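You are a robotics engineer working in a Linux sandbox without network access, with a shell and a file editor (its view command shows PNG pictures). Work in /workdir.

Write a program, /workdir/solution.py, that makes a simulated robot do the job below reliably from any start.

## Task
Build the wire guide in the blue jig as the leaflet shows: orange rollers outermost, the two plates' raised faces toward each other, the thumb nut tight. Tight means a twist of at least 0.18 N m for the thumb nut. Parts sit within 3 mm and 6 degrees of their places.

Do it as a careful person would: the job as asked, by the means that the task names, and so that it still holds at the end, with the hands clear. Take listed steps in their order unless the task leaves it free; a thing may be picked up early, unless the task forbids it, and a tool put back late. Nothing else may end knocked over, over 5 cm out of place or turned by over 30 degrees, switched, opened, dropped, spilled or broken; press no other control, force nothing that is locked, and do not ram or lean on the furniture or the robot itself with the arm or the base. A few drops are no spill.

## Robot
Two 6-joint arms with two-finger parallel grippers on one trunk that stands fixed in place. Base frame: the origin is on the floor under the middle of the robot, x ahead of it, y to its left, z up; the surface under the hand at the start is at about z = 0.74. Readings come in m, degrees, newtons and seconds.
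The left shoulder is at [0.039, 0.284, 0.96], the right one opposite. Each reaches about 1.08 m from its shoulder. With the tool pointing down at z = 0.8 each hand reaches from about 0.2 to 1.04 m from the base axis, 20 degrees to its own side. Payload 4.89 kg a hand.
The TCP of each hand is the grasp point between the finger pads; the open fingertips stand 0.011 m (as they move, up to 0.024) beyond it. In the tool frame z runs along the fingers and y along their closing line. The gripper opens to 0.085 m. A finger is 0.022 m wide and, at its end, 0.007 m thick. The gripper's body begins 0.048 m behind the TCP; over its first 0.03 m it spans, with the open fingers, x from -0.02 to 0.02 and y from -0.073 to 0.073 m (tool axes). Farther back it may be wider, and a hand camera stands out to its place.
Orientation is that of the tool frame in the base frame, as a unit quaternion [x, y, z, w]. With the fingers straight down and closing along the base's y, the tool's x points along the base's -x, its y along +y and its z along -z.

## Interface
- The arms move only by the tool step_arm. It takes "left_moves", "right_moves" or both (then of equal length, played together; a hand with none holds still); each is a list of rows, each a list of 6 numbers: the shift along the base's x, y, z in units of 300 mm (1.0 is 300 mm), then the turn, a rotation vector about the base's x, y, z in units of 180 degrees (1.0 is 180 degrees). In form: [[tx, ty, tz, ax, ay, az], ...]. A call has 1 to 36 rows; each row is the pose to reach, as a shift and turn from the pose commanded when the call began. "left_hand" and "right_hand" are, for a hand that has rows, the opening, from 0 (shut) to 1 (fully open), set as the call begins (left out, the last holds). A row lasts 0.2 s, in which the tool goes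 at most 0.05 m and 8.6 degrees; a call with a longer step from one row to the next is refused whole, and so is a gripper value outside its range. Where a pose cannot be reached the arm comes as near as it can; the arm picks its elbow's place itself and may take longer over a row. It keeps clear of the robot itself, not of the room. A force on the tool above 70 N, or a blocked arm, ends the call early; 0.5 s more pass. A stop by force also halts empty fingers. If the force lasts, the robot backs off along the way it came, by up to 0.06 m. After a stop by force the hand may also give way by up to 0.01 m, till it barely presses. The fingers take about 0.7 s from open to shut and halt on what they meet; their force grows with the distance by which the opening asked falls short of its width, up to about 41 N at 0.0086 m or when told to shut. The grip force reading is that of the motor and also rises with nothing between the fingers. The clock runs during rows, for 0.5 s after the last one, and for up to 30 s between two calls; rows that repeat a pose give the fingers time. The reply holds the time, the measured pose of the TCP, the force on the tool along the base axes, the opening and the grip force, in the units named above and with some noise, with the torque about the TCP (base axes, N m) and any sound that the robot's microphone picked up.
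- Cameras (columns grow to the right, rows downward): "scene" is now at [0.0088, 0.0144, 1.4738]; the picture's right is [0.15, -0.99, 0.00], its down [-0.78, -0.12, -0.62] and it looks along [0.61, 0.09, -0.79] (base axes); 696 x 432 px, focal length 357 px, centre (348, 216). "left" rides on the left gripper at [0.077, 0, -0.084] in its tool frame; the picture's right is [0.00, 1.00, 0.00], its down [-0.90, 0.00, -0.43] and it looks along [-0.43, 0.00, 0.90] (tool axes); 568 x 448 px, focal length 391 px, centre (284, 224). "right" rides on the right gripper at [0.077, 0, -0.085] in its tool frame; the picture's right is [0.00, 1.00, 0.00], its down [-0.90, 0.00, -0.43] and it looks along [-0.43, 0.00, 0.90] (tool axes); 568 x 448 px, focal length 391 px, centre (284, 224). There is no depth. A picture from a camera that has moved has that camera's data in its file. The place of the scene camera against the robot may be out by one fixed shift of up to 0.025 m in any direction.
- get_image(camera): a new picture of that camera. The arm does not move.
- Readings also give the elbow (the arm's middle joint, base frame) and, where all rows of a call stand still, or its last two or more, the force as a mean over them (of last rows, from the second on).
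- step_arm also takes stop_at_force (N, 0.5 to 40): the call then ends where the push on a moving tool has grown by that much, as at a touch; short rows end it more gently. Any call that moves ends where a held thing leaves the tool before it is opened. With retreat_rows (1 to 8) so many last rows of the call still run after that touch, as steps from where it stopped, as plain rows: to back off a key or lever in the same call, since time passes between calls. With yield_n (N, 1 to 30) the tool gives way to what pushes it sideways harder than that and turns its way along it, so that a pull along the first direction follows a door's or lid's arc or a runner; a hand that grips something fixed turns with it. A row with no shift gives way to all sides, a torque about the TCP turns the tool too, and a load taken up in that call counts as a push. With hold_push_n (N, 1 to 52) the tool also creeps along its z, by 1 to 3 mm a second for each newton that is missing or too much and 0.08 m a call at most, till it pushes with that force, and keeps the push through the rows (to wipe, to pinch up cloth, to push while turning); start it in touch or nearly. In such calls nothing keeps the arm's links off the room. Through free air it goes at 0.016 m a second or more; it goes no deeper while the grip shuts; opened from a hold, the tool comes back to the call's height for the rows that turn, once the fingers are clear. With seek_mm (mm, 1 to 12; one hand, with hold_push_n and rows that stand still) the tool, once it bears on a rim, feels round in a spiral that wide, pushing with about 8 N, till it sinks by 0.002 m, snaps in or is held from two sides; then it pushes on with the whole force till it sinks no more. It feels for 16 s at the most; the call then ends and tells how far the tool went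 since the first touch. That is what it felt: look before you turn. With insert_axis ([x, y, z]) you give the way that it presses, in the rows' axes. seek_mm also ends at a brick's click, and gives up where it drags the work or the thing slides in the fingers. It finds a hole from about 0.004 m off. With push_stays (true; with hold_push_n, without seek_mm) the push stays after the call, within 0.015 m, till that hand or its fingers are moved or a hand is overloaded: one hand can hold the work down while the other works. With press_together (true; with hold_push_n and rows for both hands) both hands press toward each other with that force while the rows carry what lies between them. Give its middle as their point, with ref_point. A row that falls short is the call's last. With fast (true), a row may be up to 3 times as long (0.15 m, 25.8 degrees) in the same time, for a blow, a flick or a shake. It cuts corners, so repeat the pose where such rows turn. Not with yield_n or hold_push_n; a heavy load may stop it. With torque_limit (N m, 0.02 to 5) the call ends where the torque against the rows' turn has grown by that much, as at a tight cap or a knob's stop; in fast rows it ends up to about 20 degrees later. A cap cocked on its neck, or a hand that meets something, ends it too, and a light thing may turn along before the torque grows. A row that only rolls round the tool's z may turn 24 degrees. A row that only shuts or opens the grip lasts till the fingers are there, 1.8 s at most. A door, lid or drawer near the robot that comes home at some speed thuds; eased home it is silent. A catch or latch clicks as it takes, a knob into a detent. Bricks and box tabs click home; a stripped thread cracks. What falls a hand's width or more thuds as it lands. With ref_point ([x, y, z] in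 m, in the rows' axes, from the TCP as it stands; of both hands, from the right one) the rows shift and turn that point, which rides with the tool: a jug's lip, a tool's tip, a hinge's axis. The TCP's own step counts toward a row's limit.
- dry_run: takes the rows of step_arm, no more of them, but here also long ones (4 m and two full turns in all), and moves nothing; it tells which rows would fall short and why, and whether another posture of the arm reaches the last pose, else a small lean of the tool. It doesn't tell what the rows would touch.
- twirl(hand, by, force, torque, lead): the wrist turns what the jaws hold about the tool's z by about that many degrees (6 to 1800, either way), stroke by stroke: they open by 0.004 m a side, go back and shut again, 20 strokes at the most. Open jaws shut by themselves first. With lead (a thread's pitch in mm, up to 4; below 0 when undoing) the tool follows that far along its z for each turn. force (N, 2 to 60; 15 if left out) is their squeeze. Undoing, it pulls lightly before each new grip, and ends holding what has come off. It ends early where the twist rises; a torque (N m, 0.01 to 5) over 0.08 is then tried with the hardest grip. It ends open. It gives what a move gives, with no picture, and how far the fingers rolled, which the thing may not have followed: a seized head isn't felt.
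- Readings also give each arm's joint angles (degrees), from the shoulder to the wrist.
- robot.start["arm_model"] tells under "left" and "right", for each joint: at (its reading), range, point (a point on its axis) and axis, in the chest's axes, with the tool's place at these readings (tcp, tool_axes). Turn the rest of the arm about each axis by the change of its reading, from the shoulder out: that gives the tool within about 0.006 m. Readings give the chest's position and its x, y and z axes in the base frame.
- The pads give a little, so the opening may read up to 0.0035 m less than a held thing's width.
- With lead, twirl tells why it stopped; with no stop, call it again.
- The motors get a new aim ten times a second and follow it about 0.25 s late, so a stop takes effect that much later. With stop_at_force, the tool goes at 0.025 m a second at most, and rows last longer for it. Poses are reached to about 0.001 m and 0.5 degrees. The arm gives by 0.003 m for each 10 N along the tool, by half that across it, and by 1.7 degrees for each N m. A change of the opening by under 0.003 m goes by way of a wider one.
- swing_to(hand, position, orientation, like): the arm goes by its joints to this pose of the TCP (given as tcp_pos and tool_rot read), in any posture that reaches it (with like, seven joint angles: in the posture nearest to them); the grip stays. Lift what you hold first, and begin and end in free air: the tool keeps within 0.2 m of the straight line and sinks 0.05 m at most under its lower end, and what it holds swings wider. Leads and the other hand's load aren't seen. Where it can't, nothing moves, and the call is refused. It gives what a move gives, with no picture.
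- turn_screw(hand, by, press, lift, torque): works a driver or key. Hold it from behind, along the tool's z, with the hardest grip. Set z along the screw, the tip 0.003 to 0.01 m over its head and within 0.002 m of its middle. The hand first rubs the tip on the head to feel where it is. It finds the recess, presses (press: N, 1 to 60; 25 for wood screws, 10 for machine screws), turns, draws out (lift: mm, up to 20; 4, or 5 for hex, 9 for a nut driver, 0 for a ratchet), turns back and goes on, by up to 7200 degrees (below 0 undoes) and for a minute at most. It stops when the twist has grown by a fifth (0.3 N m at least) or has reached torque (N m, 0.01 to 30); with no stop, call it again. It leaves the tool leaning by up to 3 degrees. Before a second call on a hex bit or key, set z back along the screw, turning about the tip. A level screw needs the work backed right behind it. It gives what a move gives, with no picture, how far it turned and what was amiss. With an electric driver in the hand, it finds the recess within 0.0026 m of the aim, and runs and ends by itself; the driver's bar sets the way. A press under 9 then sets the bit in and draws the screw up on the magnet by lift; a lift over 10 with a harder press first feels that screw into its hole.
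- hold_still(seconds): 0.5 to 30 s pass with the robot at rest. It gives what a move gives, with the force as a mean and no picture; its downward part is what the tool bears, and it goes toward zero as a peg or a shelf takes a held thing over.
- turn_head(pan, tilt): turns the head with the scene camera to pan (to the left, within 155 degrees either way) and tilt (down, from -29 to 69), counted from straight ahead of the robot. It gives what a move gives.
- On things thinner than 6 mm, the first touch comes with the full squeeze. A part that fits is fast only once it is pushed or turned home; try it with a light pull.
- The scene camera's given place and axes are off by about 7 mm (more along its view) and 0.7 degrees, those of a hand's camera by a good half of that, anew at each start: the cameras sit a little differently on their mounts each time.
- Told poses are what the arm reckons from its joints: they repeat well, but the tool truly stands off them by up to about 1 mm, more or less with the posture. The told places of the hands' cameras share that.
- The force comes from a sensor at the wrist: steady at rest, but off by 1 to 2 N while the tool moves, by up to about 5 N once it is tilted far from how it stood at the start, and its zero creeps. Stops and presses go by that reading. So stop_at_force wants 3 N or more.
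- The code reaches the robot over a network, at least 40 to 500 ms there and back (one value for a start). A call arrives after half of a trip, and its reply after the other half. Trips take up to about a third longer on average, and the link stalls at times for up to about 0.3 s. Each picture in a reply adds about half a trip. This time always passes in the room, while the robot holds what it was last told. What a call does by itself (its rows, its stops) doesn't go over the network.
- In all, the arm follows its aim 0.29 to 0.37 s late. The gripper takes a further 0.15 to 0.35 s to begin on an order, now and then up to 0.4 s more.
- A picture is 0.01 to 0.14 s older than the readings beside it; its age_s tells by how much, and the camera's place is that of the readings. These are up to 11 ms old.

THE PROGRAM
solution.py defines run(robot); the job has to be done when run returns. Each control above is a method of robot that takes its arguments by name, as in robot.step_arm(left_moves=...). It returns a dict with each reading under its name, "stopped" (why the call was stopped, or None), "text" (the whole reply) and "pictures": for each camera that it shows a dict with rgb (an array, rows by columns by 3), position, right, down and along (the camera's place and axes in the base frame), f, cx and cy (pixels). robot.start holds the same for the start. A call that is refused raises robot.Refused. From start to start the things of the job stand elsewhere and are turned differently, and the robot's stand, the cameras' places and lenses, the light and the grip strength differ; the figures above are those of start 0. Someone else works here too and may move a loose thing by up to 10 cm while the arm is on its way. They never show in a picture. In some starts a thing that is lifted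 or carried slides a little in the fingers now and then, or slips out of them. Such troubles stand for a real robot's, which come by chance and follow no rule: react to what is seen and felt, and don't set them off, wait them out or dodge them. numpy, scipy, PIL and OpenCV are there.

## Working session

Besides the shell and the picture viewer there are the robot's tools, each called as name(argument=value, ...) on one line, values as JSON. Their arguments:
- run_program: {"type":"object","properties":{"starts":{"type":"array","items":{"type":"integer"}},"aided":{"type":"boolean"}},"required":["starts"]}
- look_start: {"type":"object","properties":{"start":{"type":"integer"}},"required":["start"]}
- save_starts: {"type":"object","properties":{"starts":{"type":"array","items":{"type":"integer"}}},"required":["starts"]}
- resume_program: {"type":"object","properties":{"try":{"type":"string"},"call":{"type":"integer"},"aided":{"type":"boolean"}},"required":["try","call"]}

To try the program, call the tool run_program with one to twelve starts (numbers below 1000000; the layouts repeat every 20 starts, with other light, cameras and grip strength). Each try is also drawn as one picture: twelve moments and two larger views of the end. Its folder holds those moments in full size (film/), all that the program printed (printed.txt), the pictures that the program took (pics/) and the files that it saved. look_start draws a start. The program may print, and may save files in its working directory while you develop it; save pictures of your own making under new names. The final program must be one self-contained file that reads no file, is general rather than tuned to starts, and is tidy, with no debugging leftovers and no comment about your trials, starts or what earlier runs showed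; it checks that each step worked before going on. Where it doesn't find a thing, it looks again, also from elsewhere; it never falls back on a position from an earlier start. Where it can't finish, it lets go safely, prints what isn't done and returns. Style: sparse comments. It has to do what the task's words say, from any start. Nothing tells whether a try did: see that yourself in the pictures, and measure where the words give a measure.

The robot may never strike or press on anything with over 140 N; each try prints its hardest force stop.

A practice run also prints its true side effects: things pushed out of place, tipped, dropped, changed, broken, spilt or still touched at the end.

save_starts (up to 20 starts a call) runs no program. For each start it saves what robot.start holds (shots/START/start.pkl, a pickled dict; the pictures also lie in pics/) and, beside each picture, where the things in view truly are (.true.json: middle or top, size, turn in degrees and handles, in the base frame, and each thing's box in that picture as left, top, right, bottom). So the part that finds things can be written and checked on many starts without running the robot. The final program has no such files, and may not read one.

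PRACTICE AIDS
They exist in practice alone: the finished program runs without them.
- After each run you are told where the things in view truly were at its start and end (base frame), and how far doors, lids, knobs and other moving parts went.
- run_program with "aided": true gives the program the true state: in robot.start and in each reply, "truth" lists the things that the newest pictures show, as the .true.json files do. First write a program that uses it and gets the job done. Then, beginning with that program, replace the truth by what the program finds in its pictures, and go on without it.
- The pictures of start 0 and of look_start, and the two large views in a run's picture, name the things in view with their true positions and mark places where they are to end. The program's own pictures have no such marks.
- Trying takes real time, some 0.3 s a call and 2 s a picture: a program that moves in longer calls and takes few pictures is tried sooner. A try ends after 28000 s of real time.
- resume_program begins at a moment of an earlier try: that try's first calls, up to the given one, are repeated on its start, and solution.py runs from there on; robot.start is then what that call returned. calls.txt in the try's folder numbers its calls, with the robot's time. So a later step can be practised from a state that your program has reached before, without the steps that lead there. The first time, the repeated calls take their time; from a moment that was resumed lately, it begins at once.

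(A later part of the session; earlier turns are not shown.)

```bash
cd /workdir; ls; wc -l src/*; cat build.sh; cat dev/brief.sh
```

```text
build.sh
dev
pics
runs
shots
solution.py
src
start0
tmp
  165 src/a_geo.py
   76 src/b_parts.py
   57 src/c_gripper.py
  348 src/d_vision.py
  107 src/e_hand.py
   64 src/f_grasps.py
  213 src/g_cell.py
  305 src/h_job.py
  110 src/z_dev.py
 1445 total
#!/bin/bash
# usage: build.sh final | build.sh dev "python settings"
cd /workdir
if [ "$1" = final ]; then cat src/[a-y]_*.py > solution.py
else { cat src/[a-y]_*.py; echo; echo "DROPS, DROP_CHANCE, DROP_AT, DROP_TILT, SEED, TWIRL, FLIPS, LAST = (), 1, (0, 1), (30, 60), 0, False, False, 0"; echo "$2"; cat src/z_dev.py; } > solution.py; fi
python3 -c "import ast;ast.parse(open('solution.py').read())" && wc -l solution.py
#!/bin/bash
# brief.sh RUN starts... : print the log without the routine lines
r=$1; shift
for s in "$@"; do echo "== $s"; python3 - /workdir/runs/${r}_start$s/out.txt <<'P'
import sys,re
L=open(sys.argv[1]).read().split('\n'); out=[]; hot=0
for l in L:
    routine=re.match(r'\s+(place #\d+ True|pick left True|hold #\d+ same|insert|in_place #\d+ .* True|cal )',l)
    if not routine: hot=1
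    if l.startswith('  in_place') and l.endswith('True'):
        if hot: out.append(l)
        hot=0; continue
    if hot: out.append(l.replace("'rail plate'","P").replace("'orange roller'","O").replace("'white roller'","W").replace("'spacer'","S").replace("'thumb nut'","N").replace('; the commanded pose is now the measured one',''))
print('\n'.join(x[:210] for x in out if x))
P
done
```

```bash
cd /workdir; cat src/a_geo.py src/b_parts.py src/c_gripper.py
```

```text
"""Builds the wire guide in the blue jig: bolt, plate, pins, rollers, spacer, plate, thumb nut."""
from collections import namedtuple
from functools import lru_cache
from itertools import chain, islice, product

import cv2
import numpy as np
from scipy.optimize import least_squares
from scipy.spatial import ConvexHull
from scipy.spatial.transform import Rotation as Rot

MM = 0.001
TABLE = 0.74


# ---------------------------------------------------------------- poses

def pose(xyz=(0, 0, 0), rot=None):
    T = np.eye(4)
    T[:3, 3] = xyz
    if rot is not None:
        T[:3, :3] = rot
    return T


def turn(axis, degrees):
    return Rot.from_euler(axis, degrees, degrees=True).as_matrix()


def flat(x, y, z, yaw=0.0):
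    return pose((x, y, z), turn('z', yaw))


def twist(v):
    """Pose from a shift in mm and a rotation vector in degrees."""
    return pose(np.asarray(v[:3]) * MM, Rot.from_rotvec(np.radians(v[3:])).as_matrix())


def raised(T, dz):
    return pose((0, 0, dz)) @ T


def apply(T, P):
    return np.asarray(P) @ T[:3, :3].T + T[:3, 3]


def inv(T):
    return pose(-T[:3, :3].T @ T[:3, 3], T[:3, :3].T)


def yaw_of(T):
    return np.degrees(np.arctan2(T[1, 0], T[0, 0]))


def tilt_of(T):
    return np.degrees(np.arccos(np.clip(T[2, 2], -1, 1)))


def wrap(degrees):
    return (degrees + 180) % 360 - 180


FLIP = pose(rot=turn('x', 180))


# ---------------------------------------------------------------- shapes

class Shape:
    """A rectangle (half sides `core`) grown by a radius that varies with z; all in mm."""

    def __init__(self, profile, at=(0, 0), core=(0, 0), cut=False, rims=None):
        self.z, self.r = np.array(profile, float).T * MM
        self.at, self.core, self.cut = np.array(at) * MM, np.array(core) * MM, cut
        self.rims = range(len(profile)) if rims is None else rims

    def distance(self, P):
        d, z = np.abs(P[..., :2] - self.at) - self.core, P[..., 2]
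        side = np.hypot(np.maximum(d[..., 0], 0), np.maximum(d[..., 1], 0)) + np.minimum(d.max(axis=-1), 0)
        side -= np.interp(z, self.z, self.r)
        if self.cut:
            return np.maximum(side, self.z[0] - z) if self.z[0] > 0 else side
        return np.maximum(side, np.maximum(self.z[0] - z, z - self.z[-1]))

    def rim(self, k):
        """Points and tangents round the k-th level."""
        r, P, N = self.r[k], [], []
        count = 3 if self.core.any() else int(np.clip(r / (0.6 * MM), 2, 10))
        for q, (sx, sy) in enumerate([(1, 1), (-1, 1), (-1, -1), (1, -1)]):
            a = (q + (np.arange(count) + 0.5) / count) * np.pi / 2
            corner = self.core * (sx, sy)
            N.append(np.c_[np.cos(a), np.sin(a)])
            P.append(corner + r * N[-1])
            side = self.core * (-sy, sx) - corner
            steps = int(round(np.abs(side).sum() / (2.5 * MM)))
            if steps:
                N.append(np.tile([np.cos((q + 1) * np.pi / 2), np.sin((q + 1) * np.pi / 2)], (steps, 1)))
                P.append(corner + r * N[-1] + side * ((np.arange(steps) + 0.5) / steps)[:, None])
        P, N = np.vstack(P) + self.at, np.vstack(N)
        return np.c_[P, np.full(len(P), self.z[k])], np.c_[-N[:, 1], N[:, 0], np.zeros(len(N))]

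    def flanks(self, eye):
        """The outline of the round walls as seen from eye."""
        P, d = [np.zeros((0, 3))], eye[:2] - self.at
        for k in range(len(self.z) - 1):
            r, steps = self.r[k], int((self.z[k + 1] - self.z[k]) / (1.2 * MM))
            if self.cut or self.core.any() or r != self.r[k + 1] or steps < 2 or np.hypot(*d) < 1.5 * r:
                continue
            z = np.linspace(self.z[k], self.z[k + 1], steps + 2)[1:-1]
            for sign in (-1, 1):
                a = np.arctan2(d[1], d[0]) + sign * np.arccos(r / np.hypot(*d))
                P.append(np.c_[np.tile(self.at + r * np.array([np.cos(a), np.sin(a)]), (steps, 1)), z])
        P = np.vstack(P)
        return P, np.tile([0.0, 0.0, 1.0], (len(P), 1))


class Model:
    """Shapes joined and cut. `points` lie on its edges, `hull` on its outside, `body` in it and `halo` round it."""

    def __init__(self, *shapes):
        self.shapes = shapes
        self.points, self.tangents = map(np.vstack, zip(*[s.rim(k) for s in shapes for k in s.rims]))
        self.hull = np.vstack([s.rim(k)[0] for s in shapes if not s.cut for k in range(len(s.z))])
        self.loops = [s.rim(k)[0] for s in shapes for k in range(len(s.z))]
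        low, high = self.hull.min(axis=0), self.hull.max(axis=0)
        self.middle, self.height = (low + high) / 2, high[2]
        P = np.random.default_rng(0).uniform(low - 0.01, high + 0.01, (20000, 3))
        self.body = P[self.distance(P) < 0][:160]
        self.halo = P[np.min([s.distance(P) for s in shapes if not s.cut], axis=0) > 6 * MM][:60]

    def distance(self, P):
        d = np.full(P.shape[:-1], np.inf)
        for s in self.shapes:
            d = np.maximum(d, -s.distance(P)) if s.cut else np.minimum(d, s.distance(P))
        return d

    def edges(self, eye):
        return map(np.vstack, zip((self.points, self.tangents), *[s.flanks(eye) for s in self.shapes]))


class Easel:
    """The leaflet: a sheet that rises backward from its foot at y = 0, solid underneath."""

    def __init__(self, half, depth, height):
        self.half, self.slope = half * MM, np.array([0, depth, height]) * MM
        x, s = np.linspace(-self.half, self.half, 60), np.linspace(0, 1, 40)
        self.hull = np.vstack([self.on_sheet(x, 0), self.on_sheet(x, 1)] + [self.on_sheet(e, s) for e in x[[0, -1]]])
        self.hull = np.vstack([self.hull, self.hull * (1, 1, 0)])
        self.middle, self.height = self.slope / 2, self.slope[2]

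    def on_sheet(self, x, s):
        return np.reshape(x, (-1, 1)) * np.array([1.0, 0, 0]) + np.reshape(s, (-1, 1)) * self.slope

    def distance(self, P):
        normal = np.cross((1, 0, 0), self.slope) / np.linalg.norm(self.slope)
        return np.max([P @ normal, np.abs(P[..., 0]) - self.half, P[..., 1] - self.slope[1], P[..., 2] - self.height], axis=0)


RAY = np.r_[np.arange(0.3, 4, 0.4), np.arange(4, 30, 1.0), np.arange(30, 90, 2.0)] * MM


def hidden(P, eye, model, T, margin=-0.1 * MM):
    d = eye - P
    d /= np.linalg.norm(d, axis=1, keepdims=True)
    return (model.distance(apply(inv(T), P[:, None] + d[:, None] * RAY[:, None])) < margin).any(axis=1)


# ---------------------------------------------------------------- the things of the job (mm)

HOLES = (-8, 12, 34, 55)
BOLT_AT = -40.4
STAND_HOLES = (-40, 0, 40, 80)
STAND_POCKET = -80

# width: across the place where it is gripped; tip: how far above its foot the fingertips end
Kind = namedtuple('Kind', 'name colour model width tip', defaults=(0, 0))

LEAFLET = Kind('leaflet', 'paper', Easel(212, 190, 267))
JIG = Kind('jig', 'blue', Model(
    Shape([(0, 6), (20, 6)], core=(99, 36)),
    Shape([(16, 0.3), (18, 0.3), (20, 2.3)], core=(74.1, 19.1), cut=True, rims=[2]),
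    Shape([(10, 0.3), (16, 0.3)], at=(BOLT_AT, 0), core=(6, 6), cut=True, rims=[]),
    *[Shape([(20, 4.85), (22.5, 4.85)], at=(x, y)) for x in (-91.9, 91.9) for y in (-30, 30)]))
POCKET = Model(Shape([(15, 0.3), (16, 0.3)], at=(BOLT_AT, 0), core=(6, 6), rims=[1]))
LETTERING = np.array([(x, y, 20) for x in (-47, 47) for y in (-35, -26)]) * MM
STAND = Kind('axle stand', 'yellow', Model(
    Shape([(0, 4.4), (20, 4.4)], core=(93.6, 13.6)),
    Shape([(12, 0.3), (19, 0.3), (20, 1.4)], at=(STAND_POCKET, 0), core=(6, 6), cut=True, rims=[2]),
    *[Shape([(4, 4.3), (19, 4.3), (20, 5.35)], at=(x, 0), cut=True, rims=[2]) for x in STAND_HOLES]))
PLATE = Kind('rail plate', 'pale', Model(
    Shape([(0, 2), (4, 2)], core=(72, 17)),
    Shape([(4, 9.4), (12, 9.4)], core=(61.6, 6.2)),
    Shape([(0, 3.1), (0.4, 2.75), (9, 2.75), (12, 5.55)], at=(BOLT_AT, 0), core=(10.6, 0), cut=True, rims=[1, 2, 3]),
    *[Shape([(0, 3), (0.4, 2.6), (9.1, 2.6), (12, 5.4)], at=(x, 0), cut=True, rims=[1, 2, 3]) for x in HOLES]), 31.2, 5.5)
BOLT = Kind('bolt', 'steel', Model(
    Shape([(0, 0.3), (4.8, 0.3)], core=(5.55, 5.55)),
    Shape([(4.8, 2.45), (61.5, 2.45), (62.5, 1.5)], rims=[1, 2])), 4.9, 38)
PIN = Kind('axle pin', 'steel', Model(
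    Shape([(0, 1.8), (0.7, 2.4), (9.4, 2.4), (11, 3.95), (39, 3.95), (40.6, 2.4), (49.3, 2.4), (50, 1.8)],
          rims=[1, 3, 4, 5, 6])), 7.9, 22)
ORANGE = Kind('orange roller', 'orange', Model(
    Shape([(0, 8.5), (0.5, 9), (9.5, 9), (12, 7.4), (14.5, 9), (23.5, 9), (24, 8.5)], rims=[1, 2, 4, 5]),
    Shape([(0, 4.9), (0.9, 4.2), (23.1, 4.2), (24, 4.9)], cut=True)), 18, 5)
WHITE = ORANGE._replace(name='white roller', colour='pale')
SPACER = Kind('spacer', 'red', Model(
    Shape([(0, 12.4), (0.5, 12.9), (25.5, 12.9), (26, 12.4)], rims=[1, 2]),
    Shape([(0, 4), (1.3, 2.8), (24.7, 2.8), (26, 4)], cut=True)), 25.8, 5)
NUT = Kind('thumb nut', 'yellow', Model(
    Shape([(0, 7.45), (5.6, 7.45)]),
    Shape([(5.6, 13.5), (15, 13.5), (16, 12.6)], rims=[0, 1]),
    Shape([(0, 3.4), (0.8, 2.6), (15.2, 2.6), (16, 3.4)], cut=True, rims=[0, 2, 3])), 26.4, 4)
STANDING = (PLATE, ORANGE, SPACER, NUT, WHITE)
SLOTS = [(BOLT, flat(STAND_POCKET * MM, 0, 12 * MM))] + [(PIN, flat(x * MM, 0, 4 * MM)) for x in STAND_HOLES]

# x, z: the place in the jig; entry: how far the part goes down over or into what takes it
Step = namedtuple('Step', 'name kind x z entry flipped', defaults=(False,))
STEPS = [Step('bolt', BOLT, BOLT_AT, 10, 6),
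         Step('lower plate', PLATE, 0, 16, 57),
         *[Step(f'pin {k + 1}', PIN, HOLES[k], 16, 12) for k in (3, 2, 1, 0)],
         *[Step(f'roller {k + 1}', ORANGE if k in (0, 3) else WHITE, HOLES[k], 28, 38) for k in (3, 2, 1, 0)],
         Step('spacer', SPACER, BOLT_AT, 28, 45),
         Step('upper plate', PLATE, 0, 66, 19, True),
         Step('thumb nut', NUT, BOLT_AT, 70.4, 3)]
NUT_SEAT = 66
THREAD_PITCH = 0.8
NUT_TORQUE = 0.25


class Thing:
    """slot: its pose in the axle stand, if it is there; sure: whether its pose is known well enough to grasp it."""

    def __init__(self, kind, T, slot=None, sure=True):
        self.kind, self.model, self.T, self.slot, self.sure = kind, kind.model, T, slot, sure

    @property
    def centre(self):
        return apply(self.T, self.model.middle)

    @property
    def hull(self):
        return apply(self.T, self.model.hull)


# ---------------------------------------------------------------- the gripper's shape

DOWN = pose(rot=turn('y', 180))


def hand_pose(xyz, yaw, lean=0.0):
    """Fingers down, the camera looking toward yaw; lean tips the fingers that way too."""
    return pose(xyz, turn('z', yaw) @ turn('y', -lean)) @ DOWN


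def hand_yaw(T):
    """From -200 to 160 degrees: the wrists never turn past that seam."""
    return wrap(np.degrees(np.arctan2(-T[0, 1], T[1, 1])) + 20) - 20


def tip_reach(opening):
    return float(np.interp(opening, [0, 0.021, 0.042, 0.064, 0.085], [24, 24, 22.2, 17.8, 11])) * MM


def finger_boxes(opening):
    """Boxes (x0, x1, y0, y1, z0, z1) round the fingers, in mm in the tool frame."""
    half, tip = opening / MM / 2, tip_reach(opening) / MM
    parts = [(11, half, half + 7.5, tip - 38, tip), (7, half + 7, half + 13, tip - 40, tip - 11),
             (19, half + 2, half + 20, -70, tip - 37), (14, half + 20, max(half + 36, 52), -70, tip - 41)]
    return [(-x, x, *sorted((s * y0, s * y1)), z0, z1) for x, y0, y1, z0, z1 in parts for s in (-1, 1)]


@lru_cache(64)
def hand_points(opening):
    """Points on the fingers, the palm, the camera and the wrist."""
    body = [(-20, 20, -70, 70, -78, -48), (-42, 42, -50, 50, -170, -78), (40, 105, -25, 25, -115, -62),
            (-55, 55, -55, 55, -300, -170)]
    points = []
    for box in finger_boxes(opening) + body:
        step = 3 if box[5] > 0 else 5 if box[5] > -60 else 8 if box[5] > -100 else 20
        axes = [np.linspace(a, b, int(np.ceil((b - a) / step)) + 1) for a, b in zip(box[::2], box[1::2])]
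        P = np.stack(np.meshgrid(*axes), -1).reshape(-1, 3)
        points.append(P[((P == P.min(axis=0)) | (P == P.max(axis=0))).any(axis=1)])
    return np.vstack(points) * MM


def gaps(poses, points, things):
    """For each pose, how far the points that ride with it stay from the things and the table."""
    boxes = [(t, inv(t.T), t.hull.min(axis=0) - 0.025, t.hull.max(axis=0) + 0.025) for t in things]
    out = []
    for T in poses:
        P = apply(T, points)
        low, high = P.min(axis=0), P.max(axis=0)
        gap = min(0.025, low[2] - TABLE)
        for thing, back, a, b in boxes:
            if (a < high).all() and (b > low).all():
                near = P[((P > a) & (P < b)).all(axis=1)]
                gap = thing.model.distance(apply(back, near)).min(initial=gap)
        out.append(gap)
    return np.array(out)
```

```bash
cd /workdir; cat src/d_vision.py
```

```text
# ---------------------------------------------------------------- seeing

# share: the part of the model's visible edges that the pictures show; merit also grows with their number
Fit = namedtuple('Fit', 'T share merit')

SHARP = 12
HUES = {'red': (-2, 14), 'orange': (22.5, 10.5), 'yellow': (48, 15), 'blue': (220, 30)}


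class View:
    """A picture of a hand's camera. Its clues tell by colour: 1 for it, -1 against, 0 for hidden or explained."""

    def __init__(self, picture, tool, mount, opening):
        self.soft = cv2.GaussianBlur(picture['rgb'].astype(np.float32), (0, 0), 0.7)
        self.f, self.centre = picture['f'], np.array([picture['cx'], picture['cy']]) - 0.5
        self.picture, self.tool, self.opening, self.T = picture, tool, opening, tool @ mount
        fingers = [np.stack(np.meshgrid(*np.reshape(box, (3, 2)) * MM), -1).reshape(-1, 3) for box in finger_boxes(opening)]
        self.fingers = np.max([self.outline(apply(tool, P), 0) for P in fingers], axis=0)
        self.finger_gap = cv2.distanceTransform(1 - self.fingers, cv2.DIST_L2, 3)
        gx, gy = (cv2.Sobel(self.soft, cv2.CV_32F, *d) / 4 for d in ((1, 0), (0, 1)))
        xx, xy, yy = (gx * gx).sum(axis=2), (gx * gy).sum(axis=2), (gy * gy).sum(axis=2)
        self.grain = cv2.GaussianBlur(np.dstack([xx - yy, 2 * xy]) / (xx + yy + 400)[..., None], (0, 0), 1)
        self.sharp, self.known = (xx + yy > SHARP ** 2) & (self.finger_gap > 14), np.zeros_like(self.fingers)
        self.sort_colours()

    @property
    def eye(self):
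        return self.T[:3, 3]

    def remounted(self, mount):
        return View(self.picture, self.tool, mount, self.opening)

    def project(self, P):
        Q = apply(inv(self.T), P)
        return self.centre + self.f * Q[..., :2] / np.maximum(Q[..., 2:], 0.01)

    def on_plane(self, uv, z):
        d = np.c_[(uv - self.centre) / self.f, np.ones(len(uv))] @ self.T[:3, :3].T
        return self.eye + d * (z - self.eye[2]) / np.minimum(d[:, 2:], -1e-3)

    def sample(self, image, uv):
        uv = uv.astype(np.float32)
        return cv2.remap(image, uv[..., 0], uv[..., 1], cv2.INTER_LINEAR)

    def outline(self, P, grow):
        mask = np.zeros(self.soft.shape[:2], np.uint8)
        P = P[(P - self.eye) @ self.T[:3, 2] > 0.01]
        if len(P) > 2:
            cv2.fillConvexPoly(mask, cv2.convexHull(np.round(self.project(P)).astype(np.int32)), 1)
        return cv2.dilate(mask, np.ones((2 * grow + 1,) * 2, np.uint8))

    def sort_colours(self):
        free = self.finger_gap > 14
        sat = cv2.cvtColor(self.soft, cv2.COLOR_RGB2HSV)[..., 1]
        balanced = self.soft / np.median(self.soft[free & (sat <= max(0.3, np.quantile(sat[free], 0.1)))], axis=0)
        hue, sat, _ = cv2.split(cv2.cvtColor(balanced, cv2.COLOR_RGB2HSV))
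        masks = {name: (sat > 0.4) & (np.abs(wrap(hue - middle)) < half) for name, (middle, half) in HUES.items()}
        light, size = balanced.min(axis=2), int(0.07 * self.f / (self.eye[2] - TABLE))
        ground = cv2.GaussianBlur(np.where(sat > 0.3, 1, light), (0, 0), 2.5) + 9 * ~free
        ground = cv2.morphologyEx(ground.astype(np.float32), cv2.MORPH_OPEN, np.ones((size, size), np.uint8))
        masks['pale'] = (sat < 0.4) & (light > 1.35 * np.maximum(ground, 0.8))
        self.clues = {name: cv2.GaussianBlur(2 * mask.astype(np.float32) - 1, (0, 0), 1) * free for name, mask in masks.items()}

    def explain(self, things):
        for thing in things:
            covered = {thing.kind.colour: thing.hull, 'pale': thing.hull}
            if thing.kind is JIG:
                covered['pale'] = apply(thing.T, LETTERING)
            if thing.kind is LEAFLET:
                covered = dict.fromkeys(self.clues, thing.hull)
            for colour in covered.keys() & self.clues.keys():
                self.clues[colour] *= 1 - self.outline(covered[colour], 4)
            if thing.kind in (JIG, STAND, PLATE):
                cv2.polylines(self.known, [np.int32(self.project(apply(thing.T, P)) + 0.5) for P in thing.model.loops], True, 1, 5)
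            if thing.kind not in (STAND, PLATE):
                self.known |= self.outline(covered['pale'], 4)

    def confine(self, on_table):
        rows, columns = np.indices(self.known.shape).reshape(2, -1)
        inside = on_table(self.on_plane(np.c_[columns, rows], TABLE)).reshape(self.known.shape)
        self.known |= ~inside
        for clue in self.clues.values():
            clue *= inside

    def stray_clue(self, kind):
        """Where colour tells nothing, a stray part shows by edges that no known thing accounts for."""
        size = int(min(kind.width, 20) * MM * self.f / (self.eye[2] - TABLE)) | 1
        edges = cv2.morphologyEx(np.uint8(self.sharp & (self.known == 0)), cv2.MORPH_CLOSE,
                                 cv2.getStructuringElement(cv2.MORPH_ELLIPSE, (size, size)))
        clue = np.where(edges, 1, np.where((self.known > 0) | (self.finger_gap <= 14), 0, -1)).astype(np.float32)
        colour = self.clues.get(kind.colour, 0)
        return np.where(colour == 0, cv2.GaussianBlur(clue, (0, 0), 1.5), colour)

    def table_points(self):
        """Points round the largest even patch, which is the table top."""
        blurred = cv2.GaussianBlur(self.soft.mean(axis=2), (0, 0), 2)
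        even = (np.hypot(*np.gradient(blurred)) < 2.5) & (self.finger_gap > 14)
        _, labels, stats, _ = cv2.connectedComponentsWithStats(cv2.erode(even.astype(np.uint8), np.ones((5, 5), np.uint8)))
        patch = np.argwhere(labels == 1 + stats[1:, cv2.CC_STAT_AREA].argmax())[:, ::-1]
        return self.on_plane(cv2.convexHull(patch.astype(np.int32))[:, 0], TABLE)[:, :2]

    def corners(self, thing):
        """The outermost pixels of the patch of the thing's colour."""
        _, labels = cv2.connectedComponents((self.clues[thing.kind.colour] > 0).astype(np.uint8))
        overlap = np.bincount(labels[self.outline(thing.hull, 0) > 0], minlength=labels.max() + 1)
        patch = np.argwhere((labels > 0) & (overlap[labels] > 200))[:, ::-1]
        return patch[ConvexHull(patch).vertices] if len(patch) else np.zeros((0, 2))

    def outside(self, pixels, P):
        """How far the pixels lie outside the outline of the points P."""
        sides = ConvexHull(self.project(P)).equations
        return (pixels @ sides[:, :2].T + sides[:, 2]).max(axis=1)

    def visible_edges(self, model, T, others=(), margin=12):
        P, tangents = model.edges(apply(inv(T), self.eye))
        Q = apply(T, P)
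        ok = self.sample(self.finger_gap, self.project(Q)[None])[0] > margin
        for other, at in [(model, T)] + [(t.model, t.T) for t in others]:
            ok[ok] = ~hidden(Q[ok], self.eye, other, at)
        return P[ok], tangents[ok]

    def find_edges(self, P, tangents, reach):
        """For each point: the normal in the picture, the nearest strong edge along it and its strength."""
        uv = self.project(P)
        t = self.project(P + 1e-4 * tangents) - uv
        t /= np.linalg.norm(t, axis=1, keepdims=True) + 1e-9
        n = np.c_[-t[:, 1], t[:, 0]]
        s = np.arange(-reach - 1, reach + 1.01, 0.5)
        line = uv[:, None] + n[:, None] * s[:, None]
        profile = sum(self.sample(self.soft, line + k * t[:, None]) for k in (-1, 0, 1)) / 3
        g = np.linalg.norm(profile[:, 2:] - profile[:, :-2], axis=2)
        left, mid, right, s = g[:, :-2], g[:, 1:-1], g[:, 2:], s[2:-2]
        rank = np.where((mid >= left) & (mid > right), np.sqrt(mid) * np.exp(-0.5 * (s / (0.8 * reach)) ** 2), 0)
        i, k = np.arange(len(P)), rank.argmax(axis=1)
        a, b, c = left[i, k], mid[i, k], right[i, k]
        shift = s[k] + 0.25 * np.clip((c - a) / np.maximum(2 * b - a - c, 1e-6), -1, 1)
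        return n, uv + n * shift[:, None], np.where(rank[i, k] > 0, b, 0)


def solve(views, model, place, spread, reaches=(3, 2, 2, 1.5), **sight):
    """Finds x so that the model at place(x, view) lies on the edges. Also returns how well each edge point is met."""
    spread = np.asarray(spread, float)
    x, free = np.zeros(len(spread)), np.flatnonzero(spread)
    edges = [(view, *view.visible_edges(model, place(x, view), **sight)) for view in views]
    for reach in reaches:
        H, b, met = np.diag(1 / spread[free] ** 2), x[free] / spread[free] ** 2, []
        for view, P, tangents in edges:
            if len(P) < 8:
                continue
            T = place(x, view)
            n, target, strength = view.find_edges(apply(T, P), tangents @ T[:3, :3].T, reach)
            r, *nudged = [((view.project(apply(place(at, view), P)) - target) * n).sum(axis=1)
                          for at in [x, *(x + 0.01 * np.eye(len(x))[free])]]
            J = (np.array(nudged) - r) / 0.01
            w = np.clip((strength - 4) / 16, 0, 1) / (1 + (r / (0.35 * reach)) ** 2)
            H, b = H + (J * w) @ J.T, b + (J * w) @ r
            met.extend(np.exp(-0.5 * (r / 0.6) ** 2) * np.clip(strength / 30, 0, 1))
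        x[free] -= np.linalg.solve(H, b)
    return x, np.array(met or [0.0])


def align_camera(views, mount, thing, others):
    """The camera's true mount and the thing's pose that agree best with all the views, and the share of edges met."""
    place = lambda x, view: view.T @ inv(view.tool @ mount @ twist(x[:6])) @ thing.T @ twist(x[6:])
    spread, block = np.array([5, 5, 5, 1, 1, 1, 9, 9, 0.05, 0.01, 0.01, 3]), thing.model.shapes[0]
    hull, corners = np.vstack([block.rim(k)[0] for k in block.rims]), [view.corners(thing) for view in views]
    misses = lambda x: np.concatenate([x / spread] + [v.outside(c, apply(place(x, v), hull)) for v, c in zip(views, corners)])
    rough = least_squares(misses, np.zeros(12), loss='soft_l1', x_scale=spread, ftol=1e-4).x
    x, met = solve(views, thing.model, lambda x, view: place(rough + x, view), spread, (5, 4, 3, 2, 2, 1.5), others=others)
    return mount @ twist((rough + x)[:6]), thing.T @ twist((rough + x)[6:]), (met > 0.2).mean()


def place_all(poses, P):
    return P @ poses[:, :3, :3].transpose(0, 2, 1) + poses[:, None, :3, 3]


def climb(score, starts, spread, middle, rounds=40, axes=np.eye(3)):
    """Improves each of the poses by random steps about `middle`. Returns them and their scores, best first."""
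    rng, poses = np.random.default_rng(0), np.array(starts)
    best = score(poses)
    for scale in np.geomspace(1, 0.08, rounds):
        step, trial = rng.normal(size=(len(poses), 6)) * spread * scale, poses.copy()
        trial[:, :3, :3] = Rot.from_rotvec(np.radians(step[:, 3:] @ axes.T)).as_matrix() @ poses[:, :3, :3]
        trial[:, :3, 3] += (poses[:, :3, :3] - trial[:, :3, :3]) @ middle + step[:, :3] @ axes.T * MM
        new = score(trial)
        poses[new > best], best = trial[new > best], np.maximum(new, best)
    order = np.argsort(-best)
    return poses[order], best[order]


def fit(views, model, T, spread, axes=np.eye(3), **sight):
    """Lays the model on the edges near T; spread tells how far it may shift (mm) and turn (degrees) along `axes`."""
    edges = []
    for view in views:
        P, tangents = (a[::1 + len(a) // 200] for a in view.visible_edges(model, T, **sight))
        du, dv = (view.project(apply(T, P + 1e-4 * tangents)) - view.project(apply(T, P))).T
        if len(P):
            edges.append((view, P, np.c_[np.cos(2 * np.arctan2(du, -dv)), np.sin(2 * np.arctan2(du, -dv))]))
    if not edges:
        return Fit(T, 0.0, 0.0)
    along = lambda poses: sum((v.sample(v.grain, v.project(place_all(poses, P))) * n).sum(axis=(1, 2)) for v, P, n in edges)
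    T = climb(along, [T] * 40, np.multiply(spread, 0.7), model.middle, 30, axes)[0][0]
    frame = pose(apply(T, model.middle), axes)
    place = lambda x, view=None: frame @ twist(x) @ inv(frame) @ T
    x, met = solve(views, model, place, spread, **sight)
    return Fit(place(x), (met > 0.2).mean(), (met - 0.25).sum())


def best_fit(fits):
    return max(fits, key=lambda f: f.merit)


def support(views, colour, poses, P, weight=1.0):
    """For each pose, the mean clue under the points P, in each view."""
    Q = place_all(poses, P)
    return np.array([(view.sample(view.clues[colour], view.project(Q)) * weight).mean(axis=1) for view in views])


def cover(views, kind, poses):
    """How well each pose covers a patch of the kind's colour and size; of a plate only the upper face is bright."""
    P = kind.model.body * (1, 1, 0) + (0, 0, kind.model.height) if kind is PLATE else kind.model.body
    spill = np.maximum(support(views, kind.colour, poses, kind.model.halo), 0)
    return (support(views, kind.colour, poses, P) - spill).sum(axis=0)


def match(views, kind, starts, spread):
    return climb(lambda poses: cover(views, kind, poses), starts, spread, kind.model.middle)


def find_leaflet(views):
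    """Its foot is a bright edge of the right length that ends on dark table at both sides."""
    values = [view.soft.mean(axis=2) for view in views]
    dark, bright = np.quantile(values, [0.5, 0.97])
    for view, value in zip(views, values):
        paper = np.clip((value - (dark + bright) / 2) * 4 / (bright - dark), -1, 1)
        view.clues['paper'] = (cv2.GaussianBlur(paper, (0, 0), 1.5) * (view.finger_gap > 14)).astype(np.float32)
    sheet = LEAFLET.model
    x, s = np.linspace(-1, 1, 40) * (sheet.half - 0.006), np.linspace(0.015, 0.15, 12)
    inside = np.vstack([sheet.on_sheet(x, 0.012), sheet.on_sheet(x[0], s), sheet.on_sheet(x[-1], s)])
    outside = inside + np.repeat([(0, -0.008, -0.003), (-0.011, 0, 0), (0.011, 0, 0)], [40, 12, 12], axis=0)
    P, weight = np.vstack([inside, outside]), np.repeat([1, -1], len(inside))
    rng = np.random.default_rng(0)
    edge = np.vstack([v.on_plane(np.argwhere(np.diff(v.clues['paper'], axis=0) > 0.3)[:, ::-1], TABLE) for v in views])
    if not len(edge):
        return None
    starts = np.array([flat(*p, rng.uniform(-135, -45)) for p in rng.choice(edge, 6000)])
    rate = lambda poses: support(views, 'paper', poses, P, weight).sum(axis=0)
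    poses, scores = climb(rate, starts[np.argsort(-rate(starts))[:60]], [6, 40, 0, 0, 0, 2], np.zeros(3), 120)
    return Thing(LEAFLET, poses[0]) if scores[0] > 0.5 else None


def blobs(views, kind, z, allowed):
    """Places at height z where a patch of the kind's colour is large enough to be part of it."""
    size = np.sort(np.ptp(kind.model.hull, axis=0))
    places = []
    for view in views:
        _, _, stats, centres = cv2.connectedComponentsWithStats((view.clues[kind.colour] > 0.3).astype(np.uint8))
        P = view.on_plane(centres[1:], z)
        area = stats[1:, cv2.CC_STAT_AREA] * (np.linalg.norm(P - view.eye, axis=1) / view.f) ** 2
        places += [p for p in P[area > 0.08 * size[1] * size[2]] if allowed(p)]
    return places


def turned(kind, T, A):
    """The pose T turned by A about the thing's middle."""
    return T @ pose(kind.model.middle) @ A @ pose(-kind.model.middle)


def twins(kind, T):
    """Poses that cover about the same pixels as T."""
    turns = [np.eye(4), flat(0, 0, 0, 180)] if kind in (JIG, STAND, PLATE) else [np.eye(4)]
    if kind in (PLATE, NUT, BOLT):
        turns += [A @ FLIP for A in turns]
    return [turned(kind, T, A) for A in turns]


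def find(views, kind, allowed):
    """The things of a kind that stand on the table, surest first; marks them as explained."""
    found, long = [], kind in (JIG, STAND, PLATE)
    for _ in range(4):
        places = blobs(views, kind, TABLE + kind.model.height / 2, allowed)
        if not places:
            break
        starts = [flat(x, y, TABLE, yaw) for x, y, _ in places for yaw in range(0, 180, 12 if long else 45)]
        poses, scores = match(views, kind, starts, [15, 15, 0, 0, 0, 8] if long else [5, 5, 0, 0, 0, 0])
        if scores[0] < 0.4:
            break
        best = best_fit(fit(views, kind.model, T, [3, 3, 0, 0, 0, 2 * long]) for T in twins(kind, poses[0]))
        found.append((best.share * min(scores[0], 1.5), Thing(kind, best.T, sure=best.share > 0.5 and scores[0] > 0.7)))
        for view in views:
            view.explain([found[-1][1]])
    return [thing for _, thing in sorted(found, key=lambda f: -f[0])]


def sightings(views, colour, allowed):
    """Places in the room at which most of the views show the colour."""
    rng, P = np.random.default_rng(0), [np.zeros((1, 3))]
    for view in views:
        pixels = np.argwhere(view.clues[colour] > 0.5)[:, ::-1]
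        if len(pixels):
            P.append(view.on_plane(rng.choice(pixels, 2000), TABLE + rng.uniform(0.002, 0.08, (2000, 1))))
    P = np.vstack(P)
    P = P[np.argsort(-sum(view.sample(view.clues[colour], view.project(P)[None])[0] for view in views))]
    _, firsts = np.unique(np.round(P / 0.006), axis=0, return_index=True)
    return list(islice(filter(allowed, P[np.sort(firsts)]), 200))


def recognise(views, kind, allowed, others):
    """Finds a part that may lie in any way, also on top of other things."""
    for view in views:
        view.clues[kind.colour] = view.stray_clue(kind)
    ways = [turn('z', yaw) @ turn('y', 0 if kind is PLATE else 90) for yaw in range(0, 360, 15)]
    ways += [np.eye(3), turn('x', 180)] * (kind is not PLATE)
    places = sightings(views, kind.colour, allowed)
    if not places:
        return None
    starts = np.array([[pose(p - R @ kind.model.middle, R) for p in places] for R in ways])
    starts = np.vstack([poses[np.argsort(-cover(views, kind, poses))[:8]] for poses in starts])
    poses, scores = match(views, kind, starts, [4, 4, 4, 4, 4, 6])
    scores = scores * [allowed(apply(T, kind.model.middle)) for T in poses]
    if scores.max() < 0.2:
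        return None
    distinct, ends = [], kind.model.hull[[0, len(kind.model.hull) // 2]] if kind is PLATE else [(0, 0, 0), (0, 0, kind.model.height)]
    for T in poses[scores > 0.65 * scores.max()]:
        if len(distinct) < 16 and all(np.linalg.norm(apply(T, ends) - apply(U, ends), axis=1).max() > 6 * MM for U in distinct):
            distinct.append(T)
    refit = lambda T, scale: fit(views, kind.model, T, np.array([2, 2, 2, 6, 6, 6]) * scale, others=others)
    covered = lambda f: cover(views, kind, np.array(twins(kind, f.T))).max()
    worth = lambda f: f.merit + 60 * covered(f)
    fits = sorted((refit(T, 1) for T in distinct), key=worth)
    spins = [flat(0, 0, 0, spin) for spin in ((0, 22, 45, 67) if kind is BOLT else (0,))]
    best = max((refit(T @ spin, 1) for f in fits[-3:] for T in twins(kind, f.T) for spin in spins), key=worth)
    best = refit(best.T, 0.5)
    return Thing(kind, settled(kind, best.T), sure=covered(best) > 1.4 and best.share > 0.33) if covered(best) > 0.6 else None


def settled(kind, T):
    """A pose that is close to resting on the table is put right on it."""
    if apply(T, kind.model.hull)[:, 2].min() > TABLE + 2.5 * MM:
        return T
    axis, middle = T[:3, 2], apply(T, kind.model.middle)
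    rests = [np.array([0, 0, np.sign(axis[2])])] + [axis * (1, 1, 0)] * (kind not in (BOLT, PLATE))
    rest = max(rests, key=lambda r: r @ axis)
    if rest @ axis > np.cos(np.radians(5 if kind is PLATE else 8)) ** 2:
        T = pose(middle, Rot.from_rotvec(np.cross(axis, rest)).as_matrix()) @ pose(-middle) @ T
    return raised(T, TABLE - apply(T, kind.model.hull)[:, 2].min())
```

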